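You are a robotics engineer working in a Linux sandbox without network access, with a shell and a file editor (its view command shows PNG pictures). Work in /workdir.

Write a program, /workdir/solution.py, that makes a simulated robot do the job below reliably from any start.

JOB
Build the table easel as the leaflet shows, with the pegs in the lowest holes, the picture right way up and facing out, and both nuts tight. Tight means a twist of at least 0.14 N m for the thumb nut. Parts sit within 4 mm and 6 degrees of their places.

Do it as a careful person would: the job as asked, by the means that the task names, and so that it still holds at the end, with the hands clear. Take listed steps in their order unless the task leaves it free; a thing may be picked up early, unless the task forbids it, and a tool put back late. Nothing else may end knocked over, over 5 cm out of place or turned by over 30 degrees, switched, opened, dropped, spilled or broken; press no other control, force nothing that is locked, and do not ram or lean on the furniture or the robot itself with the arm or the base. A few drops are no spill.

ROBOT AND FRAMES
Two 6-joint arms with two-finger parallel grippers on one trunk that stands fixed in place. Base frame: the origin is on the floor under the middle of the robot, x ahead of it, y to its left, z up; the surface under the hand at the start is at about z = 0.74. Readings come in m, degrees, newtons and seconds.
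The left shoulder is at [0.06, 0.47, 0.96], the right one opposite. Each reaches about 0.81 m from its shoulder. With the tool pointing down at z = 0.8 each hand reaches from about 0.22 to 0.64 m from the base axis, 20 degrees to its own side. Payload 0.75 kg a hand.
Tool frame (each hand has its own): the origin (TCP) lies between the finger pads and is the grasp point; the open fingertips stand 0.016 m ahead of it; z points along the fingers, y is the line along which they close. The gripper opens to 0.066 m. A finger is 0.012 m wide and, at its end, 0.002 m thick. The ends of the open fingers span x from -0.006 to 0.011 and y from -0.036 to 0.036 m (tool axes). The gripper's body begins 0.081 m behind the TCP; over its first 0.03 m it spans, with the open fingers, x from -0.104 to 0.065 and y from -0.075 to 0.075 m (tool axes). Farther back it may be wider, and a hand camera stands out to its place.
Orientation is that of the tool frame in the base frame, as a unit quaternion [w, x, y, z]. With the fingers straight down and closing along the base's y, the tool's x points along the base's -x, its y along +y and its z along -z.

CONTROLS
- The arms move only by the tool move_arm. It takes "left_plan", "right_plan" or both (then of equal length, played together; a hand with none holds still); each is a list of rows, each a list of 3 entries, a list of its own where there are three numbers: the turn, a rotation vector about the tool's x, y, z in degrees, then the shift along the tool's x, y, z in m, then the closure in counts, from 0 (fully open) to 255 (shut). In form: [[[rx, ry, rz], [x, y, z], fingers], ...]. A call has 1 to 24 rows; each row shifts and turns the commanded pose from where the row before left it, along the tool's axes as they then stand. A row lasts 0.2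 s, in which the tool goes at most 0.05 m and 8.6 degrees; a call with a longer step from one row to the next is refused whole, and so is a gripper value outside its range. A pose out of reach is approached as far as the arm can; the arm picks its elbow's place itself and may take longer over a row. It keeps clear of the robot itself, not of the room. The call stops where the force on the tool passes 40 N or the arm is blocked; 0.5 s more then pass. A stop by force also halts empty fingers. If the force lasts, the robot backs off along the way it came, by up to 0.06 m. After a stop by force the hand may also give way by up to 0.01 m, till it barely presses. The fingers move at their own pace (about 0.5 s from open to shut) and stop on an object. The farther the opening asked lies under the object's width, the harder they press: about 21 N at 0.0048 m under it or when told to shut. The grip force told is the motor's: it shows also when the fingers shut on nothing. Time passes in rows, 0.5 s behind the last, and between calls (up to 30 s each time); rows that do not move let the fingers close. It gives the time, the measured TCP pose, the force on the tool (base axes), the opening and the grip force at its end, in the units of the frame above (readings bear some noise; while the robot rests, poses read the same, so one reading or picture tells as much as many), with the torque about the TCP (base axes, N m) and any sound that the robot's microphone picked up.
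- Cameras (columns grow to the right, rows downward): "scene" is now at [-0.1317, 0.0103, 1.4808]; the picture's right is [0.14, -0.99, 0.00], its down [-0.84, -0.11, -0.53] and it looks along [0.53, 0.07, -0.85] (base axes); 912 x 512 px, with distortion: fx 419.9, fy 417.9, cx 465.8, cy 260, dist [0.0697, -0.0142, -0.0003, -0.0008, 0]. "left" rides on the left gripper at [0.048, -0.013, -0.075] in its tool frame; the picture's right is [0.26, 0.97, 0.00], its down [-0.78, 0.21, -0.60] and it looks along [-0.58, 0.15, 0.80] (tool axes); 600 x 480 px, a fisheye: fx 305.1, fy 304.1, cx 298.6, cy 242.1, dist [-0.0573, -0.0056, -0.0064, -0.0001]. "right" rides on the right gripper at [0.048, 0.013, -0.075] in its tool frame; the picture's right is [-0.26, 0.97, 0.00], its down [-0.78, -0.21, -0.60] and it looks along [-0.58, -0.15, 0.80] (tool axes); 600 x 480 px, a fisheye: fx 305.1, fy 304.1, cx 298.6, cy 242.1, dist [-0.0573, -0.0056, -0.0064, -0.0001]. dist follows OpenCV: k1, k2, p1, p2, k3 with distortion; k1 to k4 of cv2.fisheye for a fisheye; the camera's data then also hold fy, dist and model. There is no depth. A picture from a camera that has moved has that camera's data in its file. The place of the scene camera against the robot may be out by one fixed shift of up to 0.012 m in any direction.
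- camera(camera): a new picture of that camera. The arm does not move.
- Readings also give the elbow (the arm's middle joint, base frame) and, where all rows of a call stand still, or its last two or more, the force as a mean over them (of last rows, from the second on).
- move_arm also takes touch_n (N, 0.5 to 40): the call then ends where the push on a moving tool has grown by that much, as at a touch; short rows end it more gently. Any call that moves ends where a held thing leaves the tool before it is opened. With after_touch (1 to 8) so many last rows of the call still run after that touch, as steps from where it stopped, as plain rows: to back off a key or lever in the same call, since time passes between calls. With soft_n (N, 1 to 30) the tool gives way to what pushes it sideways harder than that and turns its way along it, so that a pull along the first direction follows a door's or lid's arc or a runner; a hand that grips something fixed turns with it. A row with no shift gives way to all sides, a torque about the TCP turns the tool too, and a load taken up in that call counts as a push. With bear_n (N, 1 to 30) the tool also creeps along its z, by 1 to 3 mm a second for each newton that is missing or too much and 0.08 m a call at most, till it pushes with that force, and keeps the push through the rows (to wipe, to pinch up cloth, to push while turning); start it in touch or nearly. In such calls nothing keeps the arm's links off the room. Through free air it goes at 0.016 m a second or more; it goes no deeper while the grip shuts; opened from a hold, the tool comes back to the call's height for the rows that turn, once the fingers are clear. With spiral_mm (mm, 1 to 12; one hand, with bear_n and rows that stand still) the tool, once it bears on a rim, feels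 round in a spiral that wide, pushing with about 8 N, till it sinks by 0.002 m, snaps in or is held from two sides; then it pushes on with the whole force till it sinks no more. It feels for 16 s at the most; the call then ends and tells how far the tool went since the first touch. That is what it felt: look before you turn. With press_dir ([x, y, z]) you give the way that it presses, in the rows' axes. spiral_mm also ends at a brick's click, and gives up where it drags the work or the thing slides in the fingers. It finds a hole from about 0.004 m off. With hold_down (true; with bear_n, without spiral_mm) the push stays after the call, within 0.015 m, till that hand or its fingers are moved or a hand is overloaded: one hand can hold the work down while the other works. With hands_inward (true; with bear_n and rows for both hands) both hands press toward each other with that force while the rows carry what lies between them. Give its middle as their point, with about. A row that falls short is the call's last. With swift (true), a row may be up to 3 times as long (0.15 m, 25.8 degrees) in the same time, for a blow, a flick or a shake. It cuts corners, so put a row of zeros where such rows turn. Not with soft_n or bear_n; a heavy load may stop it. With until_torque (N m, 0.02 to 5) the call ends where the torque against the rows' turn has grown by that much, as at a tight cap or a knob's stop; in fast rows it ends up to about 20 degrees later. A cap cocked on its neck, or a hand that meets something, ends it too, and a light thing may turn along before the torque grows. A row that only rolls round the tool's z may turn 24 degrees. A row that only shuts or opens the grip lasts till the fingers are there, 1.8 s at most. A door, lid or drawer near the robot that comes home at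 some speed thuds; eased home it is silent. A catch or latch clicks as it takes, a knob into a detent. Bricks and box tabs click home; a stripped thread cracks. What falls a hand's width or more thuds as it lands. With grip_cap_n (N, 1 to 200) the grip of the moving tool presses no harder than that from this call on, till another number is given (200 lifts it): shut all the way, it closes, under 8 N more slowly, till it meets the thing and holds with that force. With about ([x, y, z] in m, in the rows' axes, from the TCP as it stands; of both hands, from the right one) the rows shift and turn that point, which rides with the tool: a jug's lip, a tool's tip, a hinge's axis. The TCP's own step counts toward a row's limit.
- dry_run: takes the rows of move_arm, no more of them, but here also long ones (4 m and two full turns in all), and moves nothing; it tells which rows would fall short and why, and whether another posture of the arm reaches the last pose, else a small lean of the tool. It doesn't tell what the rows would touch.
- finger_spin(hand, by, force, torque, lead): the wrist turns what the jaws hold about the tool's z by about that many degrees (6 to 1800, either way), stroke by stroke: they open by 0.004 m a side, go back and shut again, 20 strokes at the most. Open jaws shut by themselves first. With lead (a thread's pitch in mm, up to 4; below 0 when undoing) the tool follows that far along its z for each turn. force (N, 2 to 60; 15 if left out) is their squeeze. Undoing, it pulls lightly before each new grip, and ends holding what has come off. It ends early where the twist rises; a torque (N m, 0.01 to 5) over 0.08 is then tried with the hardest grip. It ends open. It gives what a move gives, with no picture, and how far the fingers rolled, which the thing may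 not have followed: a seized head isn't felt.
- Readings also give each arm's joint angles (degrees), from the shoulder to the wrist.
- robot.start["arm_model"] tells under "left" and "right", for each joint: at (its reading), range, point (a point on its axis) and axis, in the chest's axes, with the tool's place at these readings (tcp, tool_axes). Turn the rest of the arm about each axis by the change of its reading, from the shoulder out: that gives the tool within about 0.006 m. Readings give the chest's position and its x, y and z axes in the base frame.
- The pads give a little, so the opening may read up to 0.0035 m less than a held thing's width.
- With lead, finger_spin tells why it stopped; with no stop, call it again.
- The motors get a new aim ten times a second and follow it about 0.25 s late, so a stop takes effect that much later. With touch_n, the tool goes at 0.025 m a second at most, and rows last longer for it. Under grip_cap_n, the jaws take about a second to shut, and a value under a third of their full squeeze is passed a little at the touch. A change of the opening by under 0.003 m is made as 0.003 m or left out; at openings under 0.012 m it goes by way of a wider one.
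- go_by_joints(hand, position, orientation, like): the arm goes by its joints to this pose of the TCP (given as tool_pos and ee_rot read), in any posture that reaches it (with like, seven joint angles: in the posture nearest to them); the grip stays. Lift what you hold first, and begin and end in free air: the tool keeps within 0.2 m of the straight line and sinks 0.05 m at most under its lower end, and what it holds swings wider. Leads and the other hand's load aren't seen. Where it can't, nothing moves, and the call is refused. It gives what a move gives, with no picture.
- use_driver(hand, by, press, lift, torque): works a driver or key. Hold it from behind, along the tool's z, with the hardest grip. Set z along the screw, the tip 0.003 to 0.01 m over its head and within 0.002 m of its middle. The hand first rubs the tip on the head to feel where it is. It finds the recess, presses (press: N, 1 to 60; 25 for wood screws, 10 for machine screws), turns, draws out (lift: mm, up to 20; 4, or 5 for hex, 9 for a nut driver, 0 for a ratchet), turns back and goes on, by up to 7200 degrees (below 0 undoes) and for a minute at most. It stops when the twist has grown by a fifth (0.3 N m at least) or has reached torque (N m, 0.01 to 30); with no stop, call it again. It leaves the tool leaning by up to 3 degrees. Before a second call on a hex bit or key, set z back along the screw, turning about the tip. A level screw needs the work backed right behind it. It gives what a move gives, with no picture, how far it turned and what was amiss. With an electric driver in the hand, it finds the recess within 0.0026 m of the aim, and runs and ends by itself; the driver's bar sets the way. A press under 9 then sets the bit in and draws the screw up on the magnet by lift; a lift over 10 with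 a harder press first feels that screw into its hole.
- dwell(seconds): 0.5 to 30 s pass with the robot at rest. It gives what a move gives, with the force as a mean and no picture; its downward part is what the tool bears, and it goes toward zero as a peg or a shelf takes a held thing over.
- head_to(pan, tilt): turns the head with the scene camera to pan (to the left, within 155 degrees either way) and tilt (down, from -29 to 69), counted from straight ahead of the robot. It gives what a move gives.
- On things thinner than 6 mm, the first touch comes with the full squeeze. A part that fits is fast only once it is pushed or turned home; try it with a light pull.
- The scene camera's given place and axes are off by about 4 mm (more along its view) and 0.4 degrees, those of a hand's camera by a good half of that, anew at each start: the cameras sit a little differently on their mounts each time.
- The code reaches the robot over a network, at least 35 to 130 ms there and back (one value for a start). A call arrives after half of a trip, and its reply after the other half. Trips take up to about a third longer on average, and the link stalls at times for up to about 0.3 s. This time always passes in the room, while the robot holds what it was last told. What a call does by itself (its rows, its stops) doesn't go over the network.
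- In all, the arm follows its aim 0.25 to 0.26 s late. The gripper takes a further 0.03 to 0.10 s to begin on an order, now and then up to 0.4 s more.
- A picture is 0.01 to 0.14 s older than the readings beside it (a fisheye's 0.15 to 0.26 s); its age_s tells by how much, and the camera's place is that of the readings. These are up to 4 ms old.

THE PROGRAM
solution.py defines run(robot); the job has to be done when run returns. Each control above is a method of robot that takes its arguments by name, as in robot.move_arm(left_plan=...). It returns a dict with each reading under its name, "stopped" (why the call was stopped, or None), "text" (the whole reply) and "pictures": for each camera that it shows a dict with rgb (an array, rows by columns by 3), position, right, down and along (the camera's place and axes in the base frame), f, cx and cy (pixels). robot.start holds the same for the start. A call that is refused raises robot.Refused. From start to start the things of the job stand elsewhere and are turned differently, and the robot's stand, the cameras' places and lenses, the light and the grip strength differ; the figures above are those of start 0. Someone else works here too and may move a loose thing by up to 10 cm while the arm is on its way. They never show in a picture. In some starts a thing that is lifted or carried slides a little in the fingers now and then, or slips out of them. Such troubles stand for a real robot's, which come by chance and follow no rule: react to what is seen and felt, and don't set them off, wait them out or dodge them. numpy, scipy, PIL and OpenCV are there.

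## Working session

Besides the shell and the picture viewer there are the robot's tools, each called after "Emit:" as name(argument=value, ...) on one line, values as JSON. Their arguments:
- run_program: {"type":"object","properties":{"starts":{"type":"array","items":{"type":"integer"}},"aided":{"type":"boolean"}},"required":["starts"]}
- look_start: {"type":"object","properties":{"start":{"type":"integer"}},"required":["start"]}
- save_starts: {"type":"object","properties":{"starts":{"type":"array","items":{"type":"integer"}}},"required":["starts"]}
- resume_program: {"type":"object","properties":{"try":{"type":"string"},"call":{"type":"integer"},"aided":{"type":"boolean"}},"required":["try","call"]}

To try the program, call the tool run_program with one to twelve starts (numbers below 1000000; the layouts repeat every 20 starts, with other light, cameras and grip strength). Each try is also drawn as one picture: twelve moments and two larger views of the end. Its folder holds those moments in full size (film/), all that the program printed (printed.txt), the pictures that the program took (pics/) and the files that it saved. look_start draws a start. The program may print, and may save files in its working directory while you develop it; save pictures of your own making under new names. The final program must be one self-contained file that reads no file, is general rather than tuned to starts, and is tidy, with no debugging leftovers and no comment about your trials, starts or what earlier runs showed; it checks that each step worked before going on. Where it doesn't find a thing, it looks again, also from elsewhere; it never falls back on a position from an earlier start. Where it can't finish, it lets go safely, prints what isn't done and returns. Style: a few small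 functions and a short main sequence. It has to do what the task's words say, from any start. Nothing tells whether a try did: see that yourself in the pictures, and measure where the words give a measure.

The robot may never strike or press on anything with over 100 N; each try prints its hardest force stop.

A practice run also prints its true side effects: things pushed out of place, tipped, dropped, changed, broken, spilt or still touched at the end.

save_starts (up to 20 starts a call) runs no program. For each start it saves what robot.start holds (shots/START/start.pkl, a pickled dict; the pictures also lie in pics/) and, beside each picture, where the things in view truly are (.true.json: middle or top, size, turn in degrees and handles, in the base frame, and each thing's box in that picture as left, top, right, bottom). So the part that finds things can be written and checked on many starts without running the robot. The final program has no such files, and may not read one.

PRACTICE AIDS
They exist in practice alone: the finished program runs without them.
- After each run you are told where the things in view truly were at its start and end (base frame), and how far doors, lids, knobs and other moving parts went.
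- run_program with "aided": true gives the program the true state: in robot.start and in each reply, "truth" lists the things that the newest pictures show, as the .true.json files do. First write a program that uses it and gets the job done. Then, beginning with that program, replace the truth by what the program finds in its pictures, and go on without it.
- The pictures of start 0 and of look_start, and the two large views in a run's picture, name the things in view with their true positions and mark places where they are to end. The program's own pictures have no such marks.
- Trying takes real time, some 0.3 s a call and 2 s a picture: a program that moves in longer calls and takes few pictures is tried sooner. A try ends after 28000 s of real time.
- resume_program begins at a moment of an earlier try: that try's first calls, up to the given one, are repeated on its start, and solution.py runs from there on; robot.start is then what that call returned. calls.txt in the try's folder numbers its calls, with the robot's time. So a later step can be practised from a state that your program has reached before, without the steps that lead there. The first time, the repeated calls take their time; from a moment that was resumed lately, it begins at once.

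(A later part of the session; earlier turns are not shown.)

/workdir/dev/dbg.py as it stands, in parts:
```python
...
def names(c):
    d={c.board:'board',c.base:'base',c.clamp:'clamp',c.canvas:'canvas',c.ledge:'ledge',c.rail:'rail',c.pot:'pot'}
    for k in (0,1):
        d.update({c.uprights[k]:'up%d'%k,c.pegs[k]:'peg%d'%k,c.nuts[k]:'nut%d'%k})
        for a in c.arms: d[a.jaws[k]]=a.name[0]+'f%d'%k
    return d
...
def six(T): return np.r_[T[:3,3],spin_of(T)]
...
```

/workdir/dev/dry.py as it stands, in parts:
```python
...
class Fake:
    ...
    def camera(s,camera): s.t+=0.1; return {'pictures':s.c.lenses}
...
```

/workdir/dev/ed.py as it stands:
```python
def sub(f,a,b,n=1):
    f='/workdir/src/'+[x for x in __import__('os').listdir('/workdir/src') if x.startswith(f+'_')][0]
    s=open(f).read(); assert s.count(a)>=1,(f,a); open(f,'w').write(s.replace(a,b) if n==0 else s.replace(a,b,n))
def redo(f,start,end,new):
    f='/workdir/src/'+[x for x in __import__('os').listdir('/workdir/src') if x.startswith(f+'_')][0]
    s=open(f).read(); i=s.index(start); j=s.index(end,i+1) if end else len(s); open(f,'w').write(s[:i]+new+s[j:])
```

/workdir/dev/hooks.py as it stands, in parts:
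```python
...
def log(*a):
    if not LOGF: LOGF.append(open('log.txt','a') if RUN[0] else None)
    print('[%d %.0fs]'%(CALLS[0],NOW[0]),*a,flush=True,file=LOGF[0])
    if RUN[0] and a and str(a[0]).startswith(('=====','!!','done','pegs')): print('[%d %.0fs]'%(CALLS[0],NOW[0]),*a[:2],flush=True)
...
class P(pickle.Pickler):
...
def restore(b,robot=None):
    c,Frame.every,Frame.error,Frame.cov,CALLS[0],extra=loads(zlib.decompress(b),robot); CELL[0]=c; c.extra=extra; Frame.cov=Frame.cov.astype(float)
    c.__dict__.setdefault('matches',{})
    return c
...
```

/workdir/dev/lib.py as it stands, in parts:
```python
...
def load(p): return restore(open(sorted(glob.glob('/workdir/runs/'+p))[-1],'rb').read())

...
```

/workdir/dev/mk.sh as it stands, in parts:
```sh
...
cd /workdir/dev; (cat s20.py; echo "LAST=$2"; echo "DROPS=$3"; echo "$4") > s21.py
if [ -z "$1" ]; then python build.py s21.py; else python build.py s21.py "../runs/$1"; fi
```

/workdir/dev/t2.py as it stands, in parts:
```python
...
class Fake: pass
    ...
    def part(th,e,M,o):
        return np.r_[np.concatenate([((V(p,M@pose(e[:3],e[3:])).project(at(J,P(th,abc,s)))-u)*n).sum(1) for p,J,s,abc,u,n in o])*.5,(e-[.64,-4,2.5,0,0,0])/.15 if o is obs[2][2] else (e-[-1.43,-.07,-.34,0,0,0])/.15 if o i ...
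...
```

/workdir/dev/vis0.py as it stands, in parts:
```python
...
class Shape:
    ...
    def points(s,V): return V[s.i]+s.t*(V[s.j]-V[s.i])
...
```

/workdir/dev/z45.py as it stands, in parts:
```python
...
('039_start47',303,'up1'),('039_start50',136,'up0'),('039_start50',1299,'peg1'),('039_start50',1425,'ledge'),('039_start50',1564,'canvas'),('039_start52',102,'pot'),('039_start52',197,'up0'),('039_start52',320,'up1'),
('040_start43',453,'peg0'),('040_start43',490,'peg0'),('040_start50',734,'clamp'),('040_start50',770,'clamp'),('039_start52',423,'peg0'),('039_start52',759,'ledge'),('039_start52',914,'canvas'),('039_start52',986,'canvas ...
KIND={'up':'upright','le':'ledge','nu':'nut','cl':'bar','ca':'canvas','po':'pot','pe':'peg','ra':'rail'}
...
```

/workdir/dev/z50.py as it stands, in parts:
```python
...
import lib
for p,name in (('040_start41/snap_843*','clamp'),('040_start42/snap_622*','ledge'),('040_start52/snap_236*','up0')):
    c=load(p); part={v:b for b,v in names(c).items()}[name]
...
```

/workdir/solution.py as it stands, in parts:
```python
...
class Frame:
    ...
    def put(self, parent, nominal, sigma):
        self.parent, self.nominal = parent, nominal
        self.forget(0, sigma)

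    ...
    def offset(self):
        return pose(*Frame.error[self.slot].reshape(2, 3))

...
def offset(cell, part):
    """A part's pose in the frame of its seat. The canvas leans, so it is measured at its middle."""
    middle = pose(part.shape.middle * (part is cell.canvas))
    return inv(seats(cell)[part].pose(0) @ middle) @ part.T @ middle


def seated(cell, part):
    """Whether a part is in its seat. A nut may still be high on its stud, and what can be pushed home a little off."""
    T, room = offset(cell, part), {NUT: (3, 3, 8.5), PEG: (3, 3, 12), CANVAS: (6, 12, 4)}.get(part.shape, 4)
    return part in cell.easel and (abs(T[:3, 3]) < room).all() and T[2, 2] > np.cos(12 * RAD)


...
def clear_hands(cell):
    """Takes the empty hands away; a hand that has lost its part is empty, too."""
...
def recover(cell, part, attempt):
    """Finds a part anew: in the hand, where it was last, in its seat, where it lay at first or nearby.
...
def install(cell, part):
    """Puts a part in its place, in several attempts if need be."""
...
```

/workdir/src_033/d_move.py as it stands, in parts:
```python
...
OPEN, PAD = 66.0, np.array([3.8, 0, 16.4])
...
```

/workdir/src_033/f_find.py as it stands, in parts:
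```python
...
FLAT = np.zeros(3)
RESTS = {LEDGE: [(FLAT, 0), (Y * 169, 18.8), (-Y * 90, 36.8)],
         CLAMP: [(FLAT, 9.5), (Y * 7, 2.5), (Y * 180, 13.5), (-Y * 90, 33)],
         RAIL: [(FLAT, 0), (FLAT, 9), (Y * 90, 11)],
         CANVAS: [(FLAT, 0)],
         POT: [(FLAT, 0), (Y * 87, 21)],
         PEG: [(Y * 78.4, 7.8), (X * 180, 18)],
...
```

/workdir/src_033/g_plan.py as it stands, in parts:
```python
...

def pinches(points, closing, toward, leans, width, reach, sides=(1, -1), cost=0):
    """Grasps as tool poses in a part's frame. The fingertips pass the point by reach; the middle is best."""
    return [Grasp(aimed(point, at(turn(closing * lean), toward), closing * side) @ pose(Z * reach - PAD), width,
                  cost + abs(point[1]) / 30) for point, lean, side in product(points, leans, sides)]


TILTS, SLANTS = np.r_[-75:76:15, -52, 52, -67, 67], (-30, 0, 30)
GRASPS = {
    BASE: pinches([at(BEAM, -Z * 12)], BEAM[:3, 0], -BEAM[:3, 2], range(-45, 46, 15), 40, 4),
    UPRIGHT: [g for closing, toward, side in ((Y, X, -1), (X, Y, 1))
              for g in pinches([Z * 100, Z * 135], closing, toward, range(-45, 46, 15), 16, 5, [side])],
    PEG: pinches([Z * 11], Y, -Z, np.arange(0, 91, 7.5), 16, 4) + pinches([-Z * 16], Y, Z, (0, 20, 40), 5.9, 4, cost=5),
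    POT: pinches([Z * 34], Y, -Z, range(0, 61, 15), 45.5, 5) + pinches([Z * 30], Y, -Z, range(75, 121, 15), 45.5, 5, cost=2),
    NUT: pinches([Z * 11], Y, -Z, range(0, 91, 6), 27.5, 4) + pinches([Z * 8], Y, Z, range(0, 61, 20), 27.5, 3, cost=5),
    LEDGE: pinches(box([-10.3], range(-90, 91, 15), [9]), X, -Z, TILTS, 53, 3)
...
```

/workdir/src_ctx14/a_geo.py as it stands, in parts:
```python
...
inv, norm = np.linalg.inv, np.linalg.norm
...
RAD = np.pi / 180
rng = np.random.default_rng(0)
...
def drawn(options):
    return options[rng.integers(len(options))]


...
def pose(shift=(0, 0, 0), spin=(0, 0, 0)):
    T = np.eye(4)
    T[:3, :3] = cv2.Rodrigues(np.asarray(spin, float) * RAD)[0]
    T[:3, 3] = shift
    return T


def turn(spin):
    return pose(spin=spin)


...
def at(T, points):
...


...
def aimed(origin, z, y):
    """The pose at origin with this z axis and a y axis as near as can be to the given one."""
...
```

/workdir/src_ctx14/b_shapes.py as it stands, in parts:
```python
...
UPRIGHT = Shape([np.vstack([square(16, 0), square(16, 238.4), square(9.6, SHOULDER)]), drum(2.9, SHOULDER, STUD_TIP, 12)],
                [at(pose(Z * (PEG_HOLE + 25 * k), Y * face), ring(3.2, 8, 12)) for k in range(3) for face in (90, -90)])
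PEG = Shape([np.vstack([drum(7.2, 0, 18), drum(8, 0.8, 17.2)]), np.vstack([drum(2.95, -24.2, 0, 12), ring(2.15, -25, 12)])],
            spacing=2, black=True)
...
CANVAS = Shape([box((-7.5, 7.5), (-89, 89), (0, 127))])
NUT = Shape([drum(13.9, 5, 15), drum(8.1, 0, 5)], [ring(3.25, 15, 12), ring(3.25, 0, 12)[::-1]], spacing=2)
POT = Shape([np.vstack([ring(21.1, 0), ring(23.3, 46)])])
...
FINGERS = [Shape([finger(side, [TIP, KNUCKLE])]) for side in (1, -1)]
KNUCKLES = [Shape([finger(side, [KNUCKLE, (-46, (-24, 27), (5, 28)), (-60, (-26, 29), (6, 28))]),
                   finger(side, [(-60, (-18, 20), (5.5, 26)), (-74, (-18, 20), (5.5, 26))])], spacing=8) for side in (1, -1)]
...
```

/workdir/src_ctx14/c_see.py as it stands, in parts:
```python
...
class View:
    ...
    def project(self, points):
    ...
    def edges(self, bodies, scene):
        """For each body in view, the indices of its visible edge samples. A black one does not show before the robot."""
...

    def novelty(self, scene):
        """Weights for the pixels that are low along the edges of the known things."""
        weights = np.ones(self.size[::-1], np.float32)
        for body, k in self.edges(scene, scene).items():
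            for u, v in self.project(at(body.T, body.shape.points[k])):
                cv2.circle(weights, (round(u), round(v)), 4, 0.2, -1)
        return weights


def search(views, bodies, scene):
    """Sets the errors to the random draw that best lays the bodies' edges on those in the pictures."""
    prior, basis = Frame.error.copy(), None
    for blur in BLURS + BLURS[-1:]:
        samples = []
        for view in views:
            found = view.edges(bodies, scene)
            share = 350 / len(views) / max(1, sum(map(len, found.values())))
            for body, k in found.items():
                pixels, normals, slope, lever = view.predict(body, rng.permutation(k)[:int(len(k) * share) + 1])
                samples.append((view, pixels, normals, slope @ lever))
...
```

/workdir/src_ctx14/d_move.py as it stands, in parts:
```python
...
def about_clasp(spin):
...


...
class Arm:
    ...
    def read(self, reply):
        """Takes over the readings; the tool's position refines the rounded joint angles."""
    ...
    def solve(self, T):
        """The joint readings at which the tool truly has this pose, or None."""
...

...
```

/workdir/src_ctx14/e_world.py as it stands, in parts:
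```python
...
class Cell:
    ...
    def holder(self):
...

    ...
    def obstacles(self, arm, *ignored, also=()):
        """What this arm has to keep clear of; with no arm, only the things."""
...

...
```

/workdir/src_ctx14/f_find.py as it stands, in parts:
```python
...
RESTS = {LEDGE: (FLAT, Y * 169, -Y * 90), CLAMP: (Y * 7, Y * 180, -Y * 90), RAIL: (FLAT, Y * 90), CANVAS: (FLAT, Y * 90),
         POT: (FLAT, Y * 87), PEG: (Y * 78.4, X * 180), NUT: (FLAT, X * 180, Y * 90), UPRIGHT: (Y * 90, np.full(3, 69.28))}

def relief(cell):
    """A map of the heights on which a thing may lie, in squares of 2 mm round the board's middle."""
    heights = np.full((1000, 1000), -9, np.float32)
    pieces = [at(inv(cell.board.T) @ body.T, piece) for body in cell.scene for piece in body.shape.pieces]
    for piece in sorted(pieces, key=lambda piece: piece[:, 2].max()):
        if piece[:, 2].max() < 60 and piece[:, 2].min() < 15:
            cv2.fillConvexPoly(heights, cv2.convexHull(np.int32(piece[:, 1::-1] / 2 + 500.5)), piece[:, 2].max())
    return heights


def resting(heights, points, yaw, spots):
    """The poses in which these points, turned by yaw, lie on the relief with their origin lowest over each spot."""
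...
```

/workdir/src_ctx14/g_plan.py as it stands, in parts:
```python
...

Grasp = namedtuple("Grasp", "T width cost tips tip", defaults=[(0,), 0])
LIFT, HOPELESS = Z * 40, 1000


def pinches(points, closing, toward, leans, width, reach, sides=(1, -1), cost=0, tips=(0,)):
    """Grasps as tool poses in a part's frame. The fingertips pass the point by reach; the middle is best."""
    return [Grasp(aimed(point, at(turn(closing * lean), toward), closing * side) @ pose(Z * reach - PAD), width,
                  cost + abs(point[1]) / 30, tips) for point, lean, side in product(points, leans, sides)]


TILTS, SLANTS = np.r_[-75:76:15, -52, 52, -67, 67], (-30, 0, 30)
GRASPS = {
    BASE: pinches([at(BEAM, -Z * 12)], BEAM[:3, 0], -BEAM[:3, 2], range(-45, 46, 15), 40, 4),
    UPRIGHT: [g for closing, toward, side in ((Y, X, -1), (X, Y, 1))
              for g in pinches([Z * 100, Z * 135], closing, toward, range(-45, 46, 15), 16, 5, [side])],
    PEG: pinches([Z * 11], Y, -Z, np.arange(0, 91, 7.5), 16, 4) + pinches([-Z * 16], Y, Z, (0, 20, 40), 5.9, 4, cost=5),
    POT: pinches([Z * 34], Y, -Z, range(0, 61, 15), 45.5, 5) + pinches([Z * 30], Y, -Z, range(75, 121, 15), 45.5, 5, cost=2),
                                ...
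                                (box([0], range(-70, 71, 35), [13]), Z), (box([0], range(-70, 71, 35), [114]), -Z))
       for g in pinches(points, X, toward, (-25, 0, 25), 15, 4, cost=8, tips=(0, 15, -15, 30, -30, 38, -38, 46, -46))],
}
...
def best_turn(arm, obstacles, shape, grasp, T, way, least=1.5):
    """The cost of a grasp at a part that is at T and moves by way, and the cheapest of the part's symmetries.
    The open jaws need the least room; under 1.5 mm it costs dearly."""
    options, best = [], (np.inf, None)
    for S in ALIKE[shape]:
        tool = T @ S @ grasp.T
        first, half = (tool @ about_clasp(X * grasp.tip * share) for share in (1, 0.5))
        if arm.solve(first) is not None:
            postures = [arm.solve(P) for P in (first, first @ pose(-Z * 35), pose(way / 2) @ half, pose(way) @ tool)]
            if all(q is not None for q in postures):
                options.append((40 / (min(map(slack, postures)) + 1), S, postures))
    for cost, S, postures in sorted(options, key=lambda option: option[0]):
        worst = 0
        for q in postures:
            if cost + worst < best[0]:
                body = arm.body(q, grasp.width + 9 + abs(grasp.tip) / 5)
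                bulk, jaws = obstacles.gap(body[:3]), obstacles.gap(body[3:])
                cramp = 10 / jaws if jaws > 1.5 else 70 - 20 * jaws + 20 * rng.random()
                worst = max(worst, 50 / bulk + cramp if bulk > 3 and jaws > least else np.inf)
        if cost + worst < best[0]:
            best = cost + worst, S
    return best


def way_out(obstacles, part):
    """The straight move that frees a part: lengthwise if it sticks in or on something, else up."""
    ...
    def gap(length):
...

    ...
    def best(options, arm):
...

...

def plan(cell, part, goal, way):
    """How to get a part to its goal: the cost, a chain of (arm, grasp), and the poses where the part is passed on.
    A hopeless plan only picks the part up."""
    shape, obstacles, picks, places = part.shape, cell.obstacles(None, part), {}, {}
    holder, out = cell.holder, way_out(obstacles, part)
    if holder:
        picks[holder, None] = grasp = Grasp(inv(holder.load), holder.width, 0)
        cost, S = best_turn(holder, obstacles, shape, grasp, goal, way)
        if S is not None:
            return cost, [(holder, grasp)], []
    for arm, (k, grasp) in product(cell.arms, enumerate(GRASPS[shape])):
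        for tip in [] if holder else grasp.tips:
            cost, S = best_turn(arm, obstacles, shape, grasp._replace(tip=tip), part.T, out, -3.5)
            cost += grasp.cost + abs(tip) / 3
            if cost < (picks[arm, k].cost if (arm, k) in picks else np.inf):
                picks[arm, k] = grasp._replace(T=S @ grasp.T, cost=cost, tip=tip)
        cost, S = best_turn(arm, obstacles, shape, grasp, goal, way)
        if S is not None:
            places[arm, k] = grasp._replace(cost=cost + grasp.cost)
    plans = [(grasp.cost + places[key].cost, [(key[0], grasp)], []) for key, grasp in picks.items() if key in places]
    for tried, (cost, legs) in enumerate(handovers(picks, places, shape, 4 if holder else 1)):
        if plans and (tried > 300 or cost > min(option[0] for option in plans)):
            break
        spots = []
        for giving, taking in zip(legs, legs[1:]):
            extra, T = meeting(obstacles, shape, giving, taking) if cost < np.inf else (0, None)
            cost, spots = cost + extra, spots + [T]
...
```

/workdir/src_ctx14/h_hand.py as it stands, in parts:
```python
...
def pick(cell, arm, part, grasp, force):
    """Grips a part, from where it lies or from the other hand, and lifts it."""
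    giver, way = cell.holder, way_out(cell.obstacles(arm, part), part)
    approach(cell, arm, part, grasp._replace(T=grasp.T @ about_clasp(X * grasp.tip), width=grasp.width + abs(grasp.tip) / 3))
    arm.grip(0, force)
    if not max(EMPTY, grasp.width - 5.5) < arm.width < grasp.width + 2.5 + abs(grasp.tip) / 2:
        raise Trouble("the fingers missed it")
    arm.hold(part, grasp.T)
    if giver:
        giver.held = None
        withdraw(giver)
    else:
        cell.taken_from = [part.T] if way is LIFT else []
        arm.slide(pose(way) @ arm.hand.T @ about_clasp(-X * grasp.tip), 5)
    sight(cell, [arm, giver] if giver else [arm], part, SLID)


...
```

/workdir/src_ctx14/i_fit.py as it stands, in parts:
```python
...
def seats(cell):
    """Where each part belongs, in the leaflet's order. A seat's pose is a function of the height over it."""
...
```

```bash
cd /workdir/dev; export OMP_NUM_THREADS=1; python - <<'E'
from ed import *
redo('c','    def novelty','\n\ndef search','''    def novelty(self, scene):
        """Weights for the pixels that are low along the edges of the known things and nil on the camera's own fingers."""
        weights = np.ones(self.size[::-1], np.float32)
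        for body, k in self.edges(scene, scene).items():
            for u, v in self.project(at(body.T, body.shape.points[k])):
                cv2.circle(weights, (round(u), round(v)), 4, 0.5, -1)
        for shape, T in self.fixed[1]:
            if shape in FINGERS + KNUCKLES and norm((T - self.T)[:3, 3]) < 150:
                hull = cv2.convexHull(np.int32(self.project(at(T, shape.probes))))
                cv2.polylines(cv2.fillConvexPoly(weights, hull, 0), [hull], True, 0, 14)
        return weights
''')
sub('f','''    """A map of the heights on which a thing may lie, in squares of 2 mm round the board's middle."""
    heights = np.full((1000, 1000), -9, np.float32)
    pieces = [at(inv(cell.board.T) @ body.T, piece) for body in cell.scene for piece in body.shape.pieces]
''','''    """A map of the heights on which a thing may lie, in squares of 2 mm round the board's middle.
    A loose part may have been pushed aside, so it counts only now and then."""
    heights = np.full((1000, 1000), -9, np.float32)
    bodies = [body for body in cell.scene if body not in cell.loose or rng.random() < 0.5]
    pieces = [at(inv(cell.board.T) @ body.T, piece) for body in bodies for piece in body.shape.pieces]
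''')
sub('f','PEG: (Y * 78.4, X * 180), NUT: (FLAT, X * 180, Y * 90), UPRIGHT','PEG: (Y * 78.4, X * 180, Y * 105), NUT: (FLAT, X * 180, Y * 90),\n         UPRIGHT')

sub('g','''Grasp = namedtuple("Grasp", "T width cost tips tip", defaults=[(0,), 0])
LIFT, HOPELESS = Z * 40, 1000
''','''Grasp = namedtuple("Grasp", "T width cost hinge tip", defaults=[X, 0])
LIFT, HOPELESS = Z * 40, 1000
TIPS = (0, 8, -8, 15, -15, 23, -23, 30, -30, 38, -38, 46, -46)
''')
redo('g','def pinches','TILTS, SLANTS','''def pinches(points, closing, toward, leans, width, reach, sides=(1, -1), cost=0):
    """Grasps as tool poses in a part's frame. The fingertips pass the point by reach; the middle is best.
    The hinge is the edge that is pinched, in the tool's frame."""
    tools = [(aimed(point, at(turn(closing * lean), toward), closing * side) @ pose(Z * reach - PAD), abs(point[1]) / 30)
             for point, lean, side in product(points, leans, sides)]
    return [Grasp(T, width, cost + aside, np.cross(closing, toward) @ T[:3, :3]) for T, aside in tools]


def tipped(grasp, share=1):
    """The turn of a hand that cannot get at a part squarely."""
    return about_clasp(grasp.hinge * grasp.tip * share)


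''')
sub('g',', cost=8, tips=(0, 15, -15, 30, -30, 38, -38, 46, -46))]',', cost=8)]')
sub('g','''        tool = T @ S @ grasp.T
        first, half = (tool @ about_clasp(X * grasp.tip * share) for share in (1, 0.5))
        if arm.solve(first) is not None:
            postures = [arm.solve(P) for P in (first, first @ pose(-Z * 35), pose(way / 2) @ half, pose(way) @ tool)]
''','''        first = T @ S @ grasp.T @ tipped(grasp)
        if arm.solve(first) is not None:
            lifted = [pose(way * share) @ first @ tipped(grasp, -share * (shape is CANVAS)) for share in (0.5, 1)]
            postures = [arm.solve(P) for P in [first, first @ pose(-Z * 35)] + lifted]
''')
sub('g','''def plan(cell''','''def pick_options(cell, part, obstacles):
    """The grasps by which each arm can take a part up; if there is no good square one, tipped ones, too."""
    out, picks = way_out(obstacles, part), {}
    for tips in (TIPS[:1], TIPS[1:]):
        for arm, (k, grasp), tip in product(cell.arms, enumerate(GRASPS[part.shape]), tips):
            if grasp.width * np.sin(abs(tip) * RAD) < 15:
                cost, S = best_turn(arm, obstacles, part.shape, grasp._replace(tip=tip), part.T, out, -3.5)
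                cost += grasp.cost + abs(tip) / 3
                if cost < (picks[arm, k].cost if (arm, k) in picks else np.inf):
                    picks[arm, k] = grasp._replace(T=S @ grasp.T, cost=cost, tip=tip)
        if any(grasp.cost < 30 for grasp in picks.values()):
            break
    return picks


def plan(cell''')
redo('g','    shape, obstacles, picks, places = part.shape','        cost, S = best_turn(arm, obstacles, shape, grasp, goal, way)\n        if S is not None:\n            places','''    shape, obstacles, holder, places = part.shape, cell.obstacles(None, part), cell.holder, {}
    if holder:
        grasp = Grasp(inv(holder.load), holder.width, 0)
        cost, S = best_turn(holder, obstacles, shape, grasp, goal, way)
        if S is not None:
            return cost, [(holder, grasp)], []
    picks = {(holder, None): grasp} if holder else pick_options(cell, part, obstacles)
    for arm, (k, grasp) in product(cell.arms, enumerate(GRASPS[shape])):
''')
sub('h','T=grasp.T @ about_clasp(X * grasp.tip)','T=grasp.T @ tipped(grasp)')
sub('h','arm.hand.T @ about_clasp(-X * grasp.tip), 5)','arm.hand.T @ tipped(grasp, -(part is cell.canvas)), 5)')
E
sed -n 95,170p ../src/g_plan.py
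cat > z54.py <<'E'
# grasp coverage on simulated drops: z54.py make | test NAME
from lib import *
import lib
lib.log=lambda *a:0
if sys.argv[1]=='make':
    cases=[]
    for run in ('040_start41','040_start44','040_start45','040_start47','040_start50'):
        seen=set()
        for f in sorted(glob.glob('../runs/%s/snap_*_held.pkl'%run),key=lambda f:int(f.split('_')[-2])):
            c=restore(open(f,'rb').read()); part=c.holder.held; name=names(c)[part]
            if name in seen or part.shape is CANVAS: continue
            seen.add(name); c.holder.held=None; c.scene.remove(part); H=relief(c)
            home=c.homes.get(part,inv(c.board.T)@part.T); seat=inv(c.board.T)@seats(c)[part].pose(0); ob=c.obstacles(None); n=0
            for _ in range(300):
                s=rng.random(); spot=(at(home,part.shape.middle)*(1-s)+at(seat,part.shape.middle)*s)[:2]+rng.normal(size=2)*45
                R=RESTS[part.shape]; spin=R[0] if rng.random()<.5 else drawn(R); rest=turn(spin)@pose(-part.shape.middle)
                yaw=rng.normal()*20+(180 if part.shape is UPRIGHT else 0) if rng.random()<.7 and part.shape not in (PEG,NUT,POT) else rng.uniform(0,360)
                pts=at(rest,part.shape.probes); T=resting(H,pts[pts[:,2]<0],yaw,spot[None])[0]@rest
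                if ob.gap([(part.shape,c.board.T@T)])>-1.5 and at(T,part.shape.middle)[0]>-150:
                    cases.append((f,name,T)); n+=1
                    if n==(4 if name in('ledge','clamp','rail') else 2): break
    pickle.dump(cases,open('drops.pkl','wb')); print(len(cases))
else:
    cases=pickle.load(open('drops.pkl','rb'))
    for p,name in (('040_start41/snap_843_trouble.pkl','clamp'),('040_start42/snap_622_trouble.pkl','ledge'),('040_start52/snap_236_trouble.pkl','up0')): cases.insert(0,('../runs/'+p,name,None))
    for i,(f,name,T) in enumerate(cases):
        if not any(name.startswith(n) for n in sys.argv[1].split(',')): continue
        c=restore(open(f,'rb').read()); part={v:b for b,v in names(c).items()}[name]
        if T is not None: c.holder.held=None; part.put(c.board,T,0)
        t0=time.process_time(); P=pick_options(c,part,c.obstacles(None,part)); T=inv(c.board.T)@part.T
        b=min(P.items(),key=lambda x:x[1].cost,default=None)
        print(i,name,at(T,part.shape.middle).round(),'z',T[:3,2].round(1),'%.0fs'%(time.process_time()-t0),len(P),'sq %.0f'%min([g.cost for g in P.values() if not g.tip],default=np.inf),
              'NONE' if b is None else '%s %.0f tip %d w %.0f'%(b[0][0].name,b[1].cost,b[1].tip,b[1].width),flush=True)
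E
python z54.py make; (timeout 550 python z54.py ledge,clamp,rail > o1.txt 2>&1 &  timeout 550 python z54.py up,pot,peg,nut > o2.txt 2>&1; wait) ; cat o1.txt o2.txt | awk '{print}' | grep -v "tip 0" | cut -c1-120; wc -l o1.txt o2.txt
```

```text
        spot, axes = rng.uniform((max(240, brink), -130, 880), (470, 130, 1130)), [first.T[:3, 2], rng.normal(second.T[:3, 2], 0.2)]
        T = aimed(spot, np.subtract(*wanted), np.add(*wanted)) @ inv(aimed(first.T[:3, 3], np.subtract(*axes), np.add(*axes)))
        postures = [(arm, arm.solve(T @ grasp.T @ pose(-Z * back))) for arm, grasp in ((giver, first), (taker, second)) for back in (0, 40)]
        if all(q is not None for _, q in postures):
            x, _, z = at(T, shape.middle)
            cost = 60 / (min(slack(q) for _, q in postures) + 1) + 20 / gap + max(0, brink - x) / 10 + (z - 900) / 100
            if cost < best[0] and all(obstacles.gap(arm.body(q, OPEN) + [(shape, T)]) > 25 for arm, q in postures):
                best = cost, T
    return best


def handovers(picks, places, shape, copies):
    """Chains of (arm, grasp) from a pick to a place, cheapest first: from hand to hand, or else there and back."""
    def priced(chains, count):
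        options = [(sum(grasp.cost + 8 for _, grasp in legs) - 8 + rng.random(), legs) for legs in chains]
        return sorted(options, key=lambda option: option[0])[:count]

    def turned(grasp):
        return [grasp._replace(T=S @ grasp.T) for S in ALIKE[shape]]

    def best(options, arm):
        return sorted((grasp for (user, _), grasp in options.items() if user is arm), key=lambda grasp: grasp.cost)

    once, twice, spares = [], [], [turned(grasp._replace(cost=grasp.cost + 5)) for grasp in GRASPS[shape]]
    for arm in dict.fromkeys(arm for arm, _ in picks):
        other, firsts, lasts = arm.cell.other(arm), best(picks, arm), best(places, arm)
        once += [[(arm, first), (other, last)] for first, place in product(firsts, best(places, other)) for last in turned(place)]
        twice += [[(arm, drawn(firsts[:8])), (other, drawn(drawn(spares))), (arm, drawn(turned(drawn(lasts[:8]))))]
                  for _ in range(800 * bool(lasts))]
    return sorted(priced(once * copies, 3000) + priced(twice, 800), key=lambda option: option[0])


def pick_options(cell, part, obstacles):
    """The grasps by which each arm can take a part up; if there is no good square one, tipped ones, too."""
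    out, picks = way_out(obstacles, part), {}
    for tips in (TIPS[:1], TIPS[1:]):
        for arm, (k, grasp), tip in product(cell.arms, enumerate(GRASPS[part.shape]), tips):
            if grasp.width * np.sin(abs(tip) * RAD) < 15:
                cost, S = best_turn(arm, obstacles, part.shape, grasp._replace(tip=tip), part.T, out, -3.5)
                cost += grasp.cost + abs(tip) / 3
                if cost < (picks[arm, k].cost if (arm, k) in picks else np.inf):
                    picks[arm, k] = grasp._replace(T=S @ grasp.T, cost=cost, tip=tip)
        if any(grasp.cost < 30 for grasp in picks.values()):
            break
    return picks


def plan(cell, part, goal, way):
    """How to get a part to its goal: the cost, a chain of (arm, grasp), and the poses where the part is passed on.
    A hopeless plan only picks the part up."""
    shape, obstacles, holder, places = part.shape, cell.obstacles(None, part), cell.holder, {}
    if holder:
        grasp = Grasp(inv(holder.load), holder.width, 0)
        cost, S = best_turn(holder, obstacles, shape, grasp, goal, way)
        if S is not None:
            return cost, [(holder, grasp)], []
    picks = {(holder, None): grasp} if holder else pick_options(cell, part, obstacles)
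    for arm, (k, grasp) in product(cell.arms, enumerate(GRASPS[shape])):
        cost, S = best_turn(arm, obstacles, shape, grasp, goal, way)
        if S is not None:
            places[arm, k] = grasp._replace(cost=cost + grasp.cost)
    plans = [(grasp.cost + places[key].cost, [(key[0], grasp)], []) for key, grasp in picks.items() if key in places]
    for tried, (cost, legs) in enumerate(handovers(picks, places, shape, 4 if holder else 1)):
        if plans and (tried > 300 or cost > min(option[0] for option in plans)):
            break
        spots = []
        for giving, taking in zip(legs, legs[1:]):
            extra, T = meeting(obstacles, shape, giving, taking) if cost < np.inf else (0, None)
            cost, spots = cost + extra, spots + [T]
        if cost < np.inf:
            plans.append((cost, legs, spots))
    if not holder:
        plans += [(HOPELESS + grasp.cost + 5 * rng.random(), [(arm, grasp)], []) for (arm, _), grasp in picks.items()]
    if not plans:
        raise Trouble("no grasp serves")
    return min(plans, key=lambda option: option[0])
114
1 ledge [ -57. -265.   23.] z [-0.5  0.   0.9] 3s 48 sq inf right 17 tip 15 w 53
2 clamp [ 176. -214.    3.] z [0.4 0.1 0.9] 1s 28 sq inf right 16 tip -15 w 49
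36 clamp [137. -38.  34.] z [0.2 0.1 1. ] 1s 8 sq inf right 23 tip -15 w 49
40 rail [ 57. -91.  65.] z [-0.1  1.   0. ] 7s 32 sq inf right 22 tip 38 w 22
62 clamp [ 92. -28.  52.] z [-1.   0.3 -0. ] 2s 0 sq inf NONE
92 rail [ 152. -161.    6.] z [0. 0. 1.] 4s 112 sq inf right 92 tip -15 w 22
93 rail [68. 18. 51.] z [0.3 0.  0.9] 7s 0 sq inf NONE
116 clamp [ 95. -95.  54.] z [ 0.9 -0.5  0. ] 2s 4 sq 110 right 32 tip 38 w 14
0 up0 [-18. 129.   8.] z [-1. -0.  0.] 1s 8 sq inf left 95 tip -15 w 16
6 up0 [ 122. -103.   38.] z [-1.  -0.3  0. ] 1s 7 sq inf right 14 tip -15 w 16
12 peg1 [41. 31. 61.] z [0.9 0.2 0.2] 8s 22 sq inf right 26 tip -30 w 6
45 nut1 [109. -17.   7.] z [0. 0. 1.] 5s 0 sq inf NONE
52 up1 [ 53. 138.  51.] z [ 0.5  0.8 -0.3] 1s 24 sq inf left 14 tip 23 w 16
79 peg0 [54. 13. 54.] z [-0.7  0.6  0.5] 9s 28 sq 90 left 20 tip -23 w 16
105 peg0 [-29. 133.   7.] z [-0.6 -0.8  0.2] 11s 11 sq inf left 17 tip -23 w 16
108 peg1 [ 36. 244.   7.] z [0.9 0.2 0.2] 8s 22 sq 109 left 24 tip 46 w 16
  54 o1.txt
  63 o2.txt
 117 total
```

```bash
cd /workdir/dev; cat build.py hooks.py; cat > s23.py <<'E'
def steps(c):
    global tighten,true_up
    tighten=true_up=lambda *a:0
    part=next(p for p in seats(c) if not seated(c,p))
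    log('=====',names(c)[part],time.ctime())
    try:
        recover(c,part,1)
    except Trouble as trouble: log('TROUBLE',trouble)
    try: install(c,part)
    except Trouble as trouble: print('Not done:',trouble); log('GAVE UP',trouble)
    log('  end',names(c)[part],six(offset(c,part)))
    clear_hands(c); c.robot.camera(camera='scene')
    log('done',time.ctime())
E
python build.py s23.py /workdir/runs/040_start52/snap_181_trouble.pkl; ls -la ../solution.py
```

```text
"usage: build.py steps.py [snapshot]"
import sys,glob,base64
src=''.join(open(f).read() for f in sorted(glob.glob('/workdir/src/[a-y]_*.py')))
st=base64.b64encode(open(glob.glob(sys.argv[2])[0],'rb').read()).decode() if len(sys.argv)>2 else ''
open('/workdir/solution.py','w').write(src+open('/workdir/dev/dbg.py').read()+open('/workdir/dev/hooks.py').read()+open(sys.argv[1]).read()+'\nSTATE=%r\n'%st)
print(len(st),glob.glob(sys.argv[2]) if st else '')
import io
TRUTH=[]; CALLS=[0]; MOVES=[]; NOW=[0]; CELL=[None]; SHOTS=[0]; QUIET=[False]
class Spy:
    def __init__(s,robot): s.robot=robot; s.start=robot.start; s.Refused=robot.Refused; s.last=robot.start
    def __getattr__(s,name):
        def call(**kw):
            r=getattr(s.robot,name)(**kw); CALLS[0]+=1; NOW[0]=r.get('t',NOW[0])
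            if 'truth' in r and name=='camera': TRUTH.append((CALLS[0],NOW[0],kw['camera'],r['truth']))
            if name!='camera':
                s.last=r
                ex=[x for x in r['text'].split('\n') if not x.startswith(('hardest press','stops so far','left_','right_','chest','head','t:','left joints','right joints'))]
                if ex or r['stopped']: log('!!',r['stopped'],ex)
            return r
        return call
LOGF=[]
def log(*a):
    if not LOGF: LOGF.append(open('log.txt','a') if RUN[0] else None)
    print('[%d %.0fs]'%(CALLS[0],NOW[0]),*a,flush=True,file=LOGF[0])
    if RUN[0] and a and str(a[0]).startswith(('=====','!!','done','pegs')): print('[%d %.0fs]'%(CALLS[0],NOW[0]),*a[:2],flush=True)
RUN=[False]
class P(pickle.Pickler):
    def persistent_id(s,o):
        if isinstance(o,Spy): return 'ROBOT'
        if isinstance(o,Shape) or (isinstance(o,type) and o.__module__==Frame.__module__):
            for k,v in globals().items():
                if v is o: return k
                if k in('FINGERS','KNUCKLES') and o in v: return '%s[%d]'%(k,v.index(o))
def dumps(x): f=io.BytesIO(); P(f).dump(x); return f.getvalue()
def loads(b,robot=None):
    class U(pickle.Unpickler):
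        def persistent_load(s,k): return robot if k=='ROBOT' else eval(k,globals())
    return U(io.BytesIO(b)).load()
def snap(c,tag='',extra=None):
    keep=c.lenses,getattr(c,'views',None); c.views=[]
    c.lenses={k:{**p,'rgb':np.zeros(p['rgb'].shape,np.uint8)} for k,p in c.lenses.items()}
    open(('pre_%04d.pkl'%CALLS[0]) if tag=='pre' else 'snap_%d%s.pkl'%(CALLS[0],tag and '_'+tag),'wb').write(zlib.compress(dumps((c,Frame.every,Frame.error,Frame.cov.astype(np.float32) if tag=='pre' else Frame.cov,CALLS[0],extra)),1)); c.lenses,c.views=keep
def restore(b,robot=None):
    c,Frame.every,Frame.error,Frame.cov,CALLS[0],extra=loads(zlib.decompress(b),robot); CELL[0]=c; c.extra=extra; Frame.cov=Frame.cov.astype(float)
    c.__dict__.setdefault('matches',{})
    return c
def bare(v):
    w=View(v.picture,v.eye,v.blockers); w.fixed=v.fixed; return w
def hook():
    global fit
    look0,fit0,drive0=Cell.look,fit,Arm.drive
    def look(c,arms,*first):
        for a in arms: a.rest()
        if SAVE: snap(c,'pre',(arms,first))
        r=look0(c,arms,*first); n=names(c)
        log('look',[a.name[0] for a in arms],' '.join('%s %.2f'%('+'.join(n[b] for b in g[0]) if len(g[0])<3 else 'easel',v) for g,v in zip(first,r)))
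        cv2.imwrite('look_%04d.jpg'%CALLS[0],np.hstack([overlay(v,c.scene,c.scene,1.5) for v in c.views]),[cv2.IMWRITE_JPEG_QUALITY,85])
        return r
    def drive(a,path,learn=False,**kw):
        q0=a.q; drive0(a,path,learn,**kw); MOVES.append((a.name,q0,np.array(path[-3:]),inverse(inv(a.mount)@a.aim),a.q,learn,bool(a.held)))
    Cell.look,Arm.drive=look,drive
SAVE=True
def state(a,T=None,tag=''):
    r=a.cell.robot.last; e='' if T is None else six(inv(T)@a.hand.T)
    log(tag,a.name[0],'err',e,'q',a.q.round(),'F',r[a.name+'_contact_force'],'w %.1f'%a.width)
def run(robot):
    import traceback
    RUN[0]=True; hook(); robot=Spy(robot)
    if STATE: c=restore(base64.b64decode(STATE),robot); c.note(robot.start) if 'left_tool_pos' in robot.start else 0
    else: c=CELL[0]=Cell(robot)
    try: steps(c)
    except Exception: print(traceback.format_exc()[-900:])
    snap(c,'end'); pickle.dump(MOVES,open('moves.pkl','wb')); pickle.dump(TRUTH,open('truth.pkl','wb'))
348984 ['/workdir/runs/040_start52/snap_181_trouble.pkl']
-rw-r--r-- 1 agent agent 453759 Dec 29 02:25 ../solution.py
```

Emit:
resume_program(try="040_start52", call=181)

```text
start 52: the program ran to its end; ended at 627 s after 156 calls; force stops 0; side effects: none; picture: runs/041_start52/film.png
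truly, at the start (base frame, m): easel upright middle [0.478, 0.165, 0.769], turned -90.0 degrees; ledge peg middle [0.528, 0.343, 0.777], turned -90.0 degrees; easel upright middle [0.478, 0.215, 0.769], turned -90.0 degrees; ledge peg middle [0.528, 0.287, 0.777], turned -90.0 degrees; canvas ledge middle [0.361, -0.217, 0.761], turned -92.0 degrees; flower canvas middle [0.614, -0.265, 0.812], turned -90.0 degrees; canvas clamp bar middle [0.477, -0.265, 0.762], turned -90.0 degrees; easel head rail middle [0.538, -0.222, 0.764], turned 90.0 degrees; blue dipper pot middle [0.574, 0.393, 0.772], turned -16.0 degrees; thumb nut middle [0.503, 0.261, 0.756], turned 141.0 degrees; thumb nut middle [0.438, 0.317, 0.756], turned 31.0 degrees; easel base middle [0.519, 0.0, 0.776], turned -90.0 degrees; easel work board middle [0.489, 0.0, 0.764], turned -90.0 degrees
truly, at the end (base frame, m): easel upright middle [0.552, -0.067, 0.897], turned -89.0 degrees; ledge peg middle [0.528, 0.343, 0.777], turned -90.0 degrees; easel upright middle [0.478, 0.215, 0.769], turned -90.0 degrees; ledge peg middle [0.528, 0.287, 0.777], turned -90.0 degrees; canvas ledge middle [0.361, -0.217, 0.761], turned -92.0 degrees; flower canvas middle [0.614, -0.265, 0.812], turned -90.0 degrees; canvas clamp bar middle [0.477, -0.265, 0.762], turned -90.0 degrees; easel head rail middle [0.538, -0.222, 0.764], turned 90.0 degrees; blue dipper pot middle [0.441, -0.01, 0.779], turned 12.0 degrees; thumb nut middle [0.503, 0.261, 0.756], turned 141.0 degrees; thumb nut middle [0.438, 0.317, 0.756], turned 31.0 degrees; painted red t-shirt middle [0.477, -0.616, 0.772], its own corners (two of the hem, then the upper outer ends) [[0.398, -0.62, 0.741], [0.47, -0.612, 0.741], [0.526,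 -0.714, 0.741], [0.422, -0.539, 0.741]], the middle of its top edge [0.561, -0.638, 0.745], 21% lying open
[181 0s] ===== up0
Trouble with an upright: the fingers do not get at it.
[337 627s] done Tue Dec 29 02:35:20 2026
```

```bash
cd /workdir/dev; cut -c1-200 ../runs/041_start52/log.txt | head -50;  python build.py s23.py /workdir/runs/040_start42/snap_573_trouble.pkl
```

```text
[181 0s] ===== up0 Tue Dec 29 02:29:59 2026
[193 387s] look ['l'] 
[198 397s] look ['l'] 
[198 397s] locate up0 0.93 [ 123.71  126.61    8.2  -125.19   -4.46  125.42]
[198 397s] plan up0 138.6 [('left', array([  5.,   0., 135.]), array([1., 0., 0.]), -23), ('right', array([-5.,  0., 99.]), array([-1. ,  0. , -0.3]), 0)]
[204 432s] look ['l'] up0 0.97
[208 436s] look ['l'] up0 0.97
[214 442s] TROUBLE the fingers do not get at it
[234 474s] look ['l', 'r'] up0 0.92
[234 474s] plan up0 33.4 [('left', array([  5.,   0., 100.]), array([1., 0., 0.]), -8), ('right', array([ -5.,   0., 134.]), array([-1. ,  0. , -0.3]), 0)]
[242 492s] look ['l'] up0 0.96
[246 496s] look ['l'] up0 0.98
[253 504s] look ['l'] up0 0.90
[264 526s] look ['r', 'l'] up0 0.87
[271 532s] look ['r', 'l'] up0 0.88
[280 541s] look ['r', 'l'] up0 0.85
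[294 578s] look ['l', 'r'] base 0.90 pot 0.80 up0 0.88
[294 578s]    seen 50.7 [-2.54 -0.92] [ 0.42  0.52 -0.42] base [30.99 -8.24  0.9 ]
[301 584s] look ['l', 'r'] base 0.88 pot 0.89 up0 0.88
[301 584s]    seen 40.9 [ 0.02 -0.36] [-0.25  0.01 -0.07] base [30.95 -8.09  0.86]
[307 590s]    at 40.6 [0.91 0.85]
[308 591s]    fk 29.8 [-1.39 -0.12]
[311 592s] look ['l', 'r'] base 0.90 pot 0.89 up0 0.90
[311 592s]    seen 29.4 [-0.15  0.31] [ 1.09 -0.31  0.44] base [30.94 -8.14  0.91]
[312 594s]    fk 21.1 [-0.65 -0.92]
[315 595s] look ['l', 'r'] base 0.89 pot 0.91 up0 0.90
[315 595s]    seen 20.2 [-0.06 -0.04] [ 0.36 -0.38 -0.45] base [30.93 -7.88  0.97]
[316 597s]    fk 3.5 [-0.67 -0.12]
[319 598s] look ['l', 'r'] base 0.91 pot 0.89 up0 0.91
[319 598s]    seen 3.0 [0.14 0.48] [ 0.18 -0.32 -0.39] base [30.92 -8.    0.96]
[320 600s]    fk -0.6 [0.78 0.89]
[323 601s] look ['l', 'r'] base 0.89 pot 0.91 up0 0.94
[323 601s]    seen -0.3 [-0.26  0.21] [-0.18  0.66 -0.22] base [30.94 -7.81  0.94]
[328 606s] look ['l', 'r'] base 0.94 pot 0.89 up0 0.94
[328 606s] final -0.4 [-0.22  0.52 -0.  ] [-0.08  0.84  1.42] base [30.9  -8.08 -0.03 -0.02  0.03  0.9 ]
[328 606s]   end up0 [-0.22  0.52 -0.37 -0.08  0.84  1.42]
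[337 627s] done Tue Dec 29 02:35:20 2026
438092 ['/workdir/runs/040_start42/snap_573_trouble.pkl']
```

Emit:
resume_program(try="040_start42", call=573)

```text
start 42: the program ran to its end; ended at 1248 s after 125 calls; force stops 0; side effects: none; picture: runs/042_start42/film.png
truly, at the start (base frame, m): easel upright middle [0.328, 0.115, 0.769], turned -90.0 degrees; ledge peg middle [0.378, 0.293, 0.777], turned -90.0 degrees; easel upright middle [0.328, 0.165, 0.769], turned -90.0 degrees; ledge peg middle [0.378, 0.237, 0.777], turned -90.0 degrees; canvas ledge middle [0.243, -0.315, 0.761], turned -90.0 degrees; flower canvas middle [0.464, -0.315, 0.812], turned -90.0 degrees; canvas clamp bar middle [0.327, -0.315, 0.762], turned -90.0 degrees; easel head rail middle [0.399, -0.315, 0.764], turned -90.0 degrees; blue dipper pot middle [0.467, 0.301, 0.772], turned 24.0 degrees; thumb nut middle [0.311, 0.225, 0.756], turned 127.0 degrees; thumb nut middle [0.326, 0.302, 0.756], turned 162.0 degrees; easel base middle [0.369, -0.05, 0.776], turned -90.0 degrees; easel work board middle [0.339, -0.05, 0.764], turned -90.0 degrees; easel leaflet middle [0.63, 0.222, 0.873], turned -94.0 degrees; blue tray middle [0.599, -0.235, 0.752], turned -90.0 degrees
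truly, at the end (base frame, m): easel upright middle [0.409, -0.115, 0.898], turned -91.0 degrees; ledge peg middle [0.394, 0.006, 0.83], turned -85.0 degrees; easel upright middle [0.41, 0.005, 0.898], turned -91.0 degrees; canvas ledge middle [0.391, -0.054, 0.85], turned -91.0 degrees; flower canvas middle [0.464, -0.315, 0.812], turned -90.0 degrees; canvas clamp bar middle [0.329, -0.319, 0.762], turned -91.0 degrees; easel head rail middle [0.399, -0.315, 0.764], turned -90.0 degrees; blue dipper pot middle [0.298, -0.053, 0.779], turned -99.0 degrees; thumb nut middle [0.311, 0.225, 0.756], turned 127.0 degrees; thumb nut middle [0.259, 0.313, 0.756], turned 161.0 degrees; painted red t-shirt middle [0.327, -0.666, 0.772], its own corners (two of the hem, then the upper outer ends) [[0.248, -0.67, 0.741], [0.32, -0.662, 0.741], [0.376, -0.764, 0.741], [0.272, -0.589, 0.741]], the middle of its top edge [0.411, -0.688, 0.745], 21% lying open
[573 0s] ===== ledge
[698 1248s] done Tue Dec 29 02:56:39 2026
```

```bash
cd /workdir/dev; grep "plan\|TROUBLE\|locate\|end" ../runs/042_start42/log.txt | cut -c1-200;  python build.py s23.py /workdir/runs/040_start41/snap_790_trouble.pkl
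```

```text
[588 1032s] locate ledge 0.58 [-184.37 -120.42   -1.57   -2.24   -3.33   58.79]
[592 1059s] locate ledge 0.84 [ -42.5  -265.46   17.6    -0.36  -30.41   -1.4 ]
[592 1059s] plan ledge 49.7 [('right', array([-11.,  45.,   7.]), array([-0.1,  0. , -1. ]), 8), ('left', array([-10.,  87.,   8.]), array([ 0. , -1. , -0.3]), 0)]
[689 1229s]   end ledge [ 0.21 -0.07 -0.11 -0.22 -2.21  0.12]
469144 ['/workdir/runs/040_start41/snap_790_trouble.pkl']
```

Emit:
resume_program(try="040_start41", call=790)

```text
start 41: the program ran to its end; ended at 1638 s after 153 calls; force stops 0; side effects: none; picture: runs/043_start41/film.png
truly, at the start (base frame, m): easel upright middle [0.378, 0.115, 0.769], turned -90.0 degrees; ledge peg middle [0.428, 0.293, 0.777], turned -90.0 degrees; easel upright middle [0.378, 0.165, 0.769], turned -90.0 degrees; ledge peg middle [0.428, 0.237, 0.777], turned -90.0 degrees; canvas ledge middle [0.293, -0.315, 0.761], turned -90.0 degrees; flower canvas middle [0.514, -0.315, 0.812], turned -90.0 degrees; canvas clamp bar middle [0.377, -0.315, 0.762], turned -90.0 degrees; easel head rail middle [0.449, -0.315, 0.764], turned -90.0 degrees; blue dipper pot middle [0.494, 0.347, 0.772], turned -179.0 degrees; thumb nut middle [0.269, 0.249, 0.756], turned 131.0 degrees; thumb nut middle [0.345, 0.314, 0.756], turned -112.0 degrees; easel base middle [0.419, -0.05, 0.776], turned -90.0 degrees; easel work board middle [0.389, -0.05, 0.764], turned -90.0 degrees; easel leaflet middle [0.682, 0.245, 0.873], turned -95.0 degrees; blue tray middle [0.649, -0.235, 0.752], turned -90.0 degrees
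truly, at the end (base frame, m): easel upright middle [0.454, -0.112, 0.898], turned 91.0 degrees; easel upright middle [0.452, 0.008, 0.898], turned 91.0 degrees; ledge peg middle [0.438, -0.112, 0.83], turned -84.0 degrees; canvas ledge middle [0.435, -0.052, 0.85], turned -89.0 degrees; flower canvas middle [0.437, -0.053, 0.918], turned -90.0 degrees; canvas clamp bar middle [0.456, -0.051, 0.983], turned -89.0 degrees; easel head rail middle [0.449, -0.315, 0.764], turned -90.0 degrees; blue dipper pot middle [0.343, -0.054, 0.779], turned -114.0 degrees; thumb nut middle [0.269, 0.249, 0.756], turned 131.0 degrees; thumb nut middle [0.345, 0.314, 0.756], turned -112.0 degrees; painted red t-shirt middle [0.377, -0.666, 0.772], its own corners (two of the hem, then the upper outer ends) [[0.298, -0.67, 0.741], [0.37, -0.662, 0.741], [0.426, -0.764, 0.741], [0.322, -0.589, 0.741]], the middle of its top edge [0.461, -0.688, 0.745], 21% lying open
[790 0s] ===== clamp
Trouble with the clamp bar: it binds.
[943 1638s] done Tue Dec 29 03:23:15 2026
```

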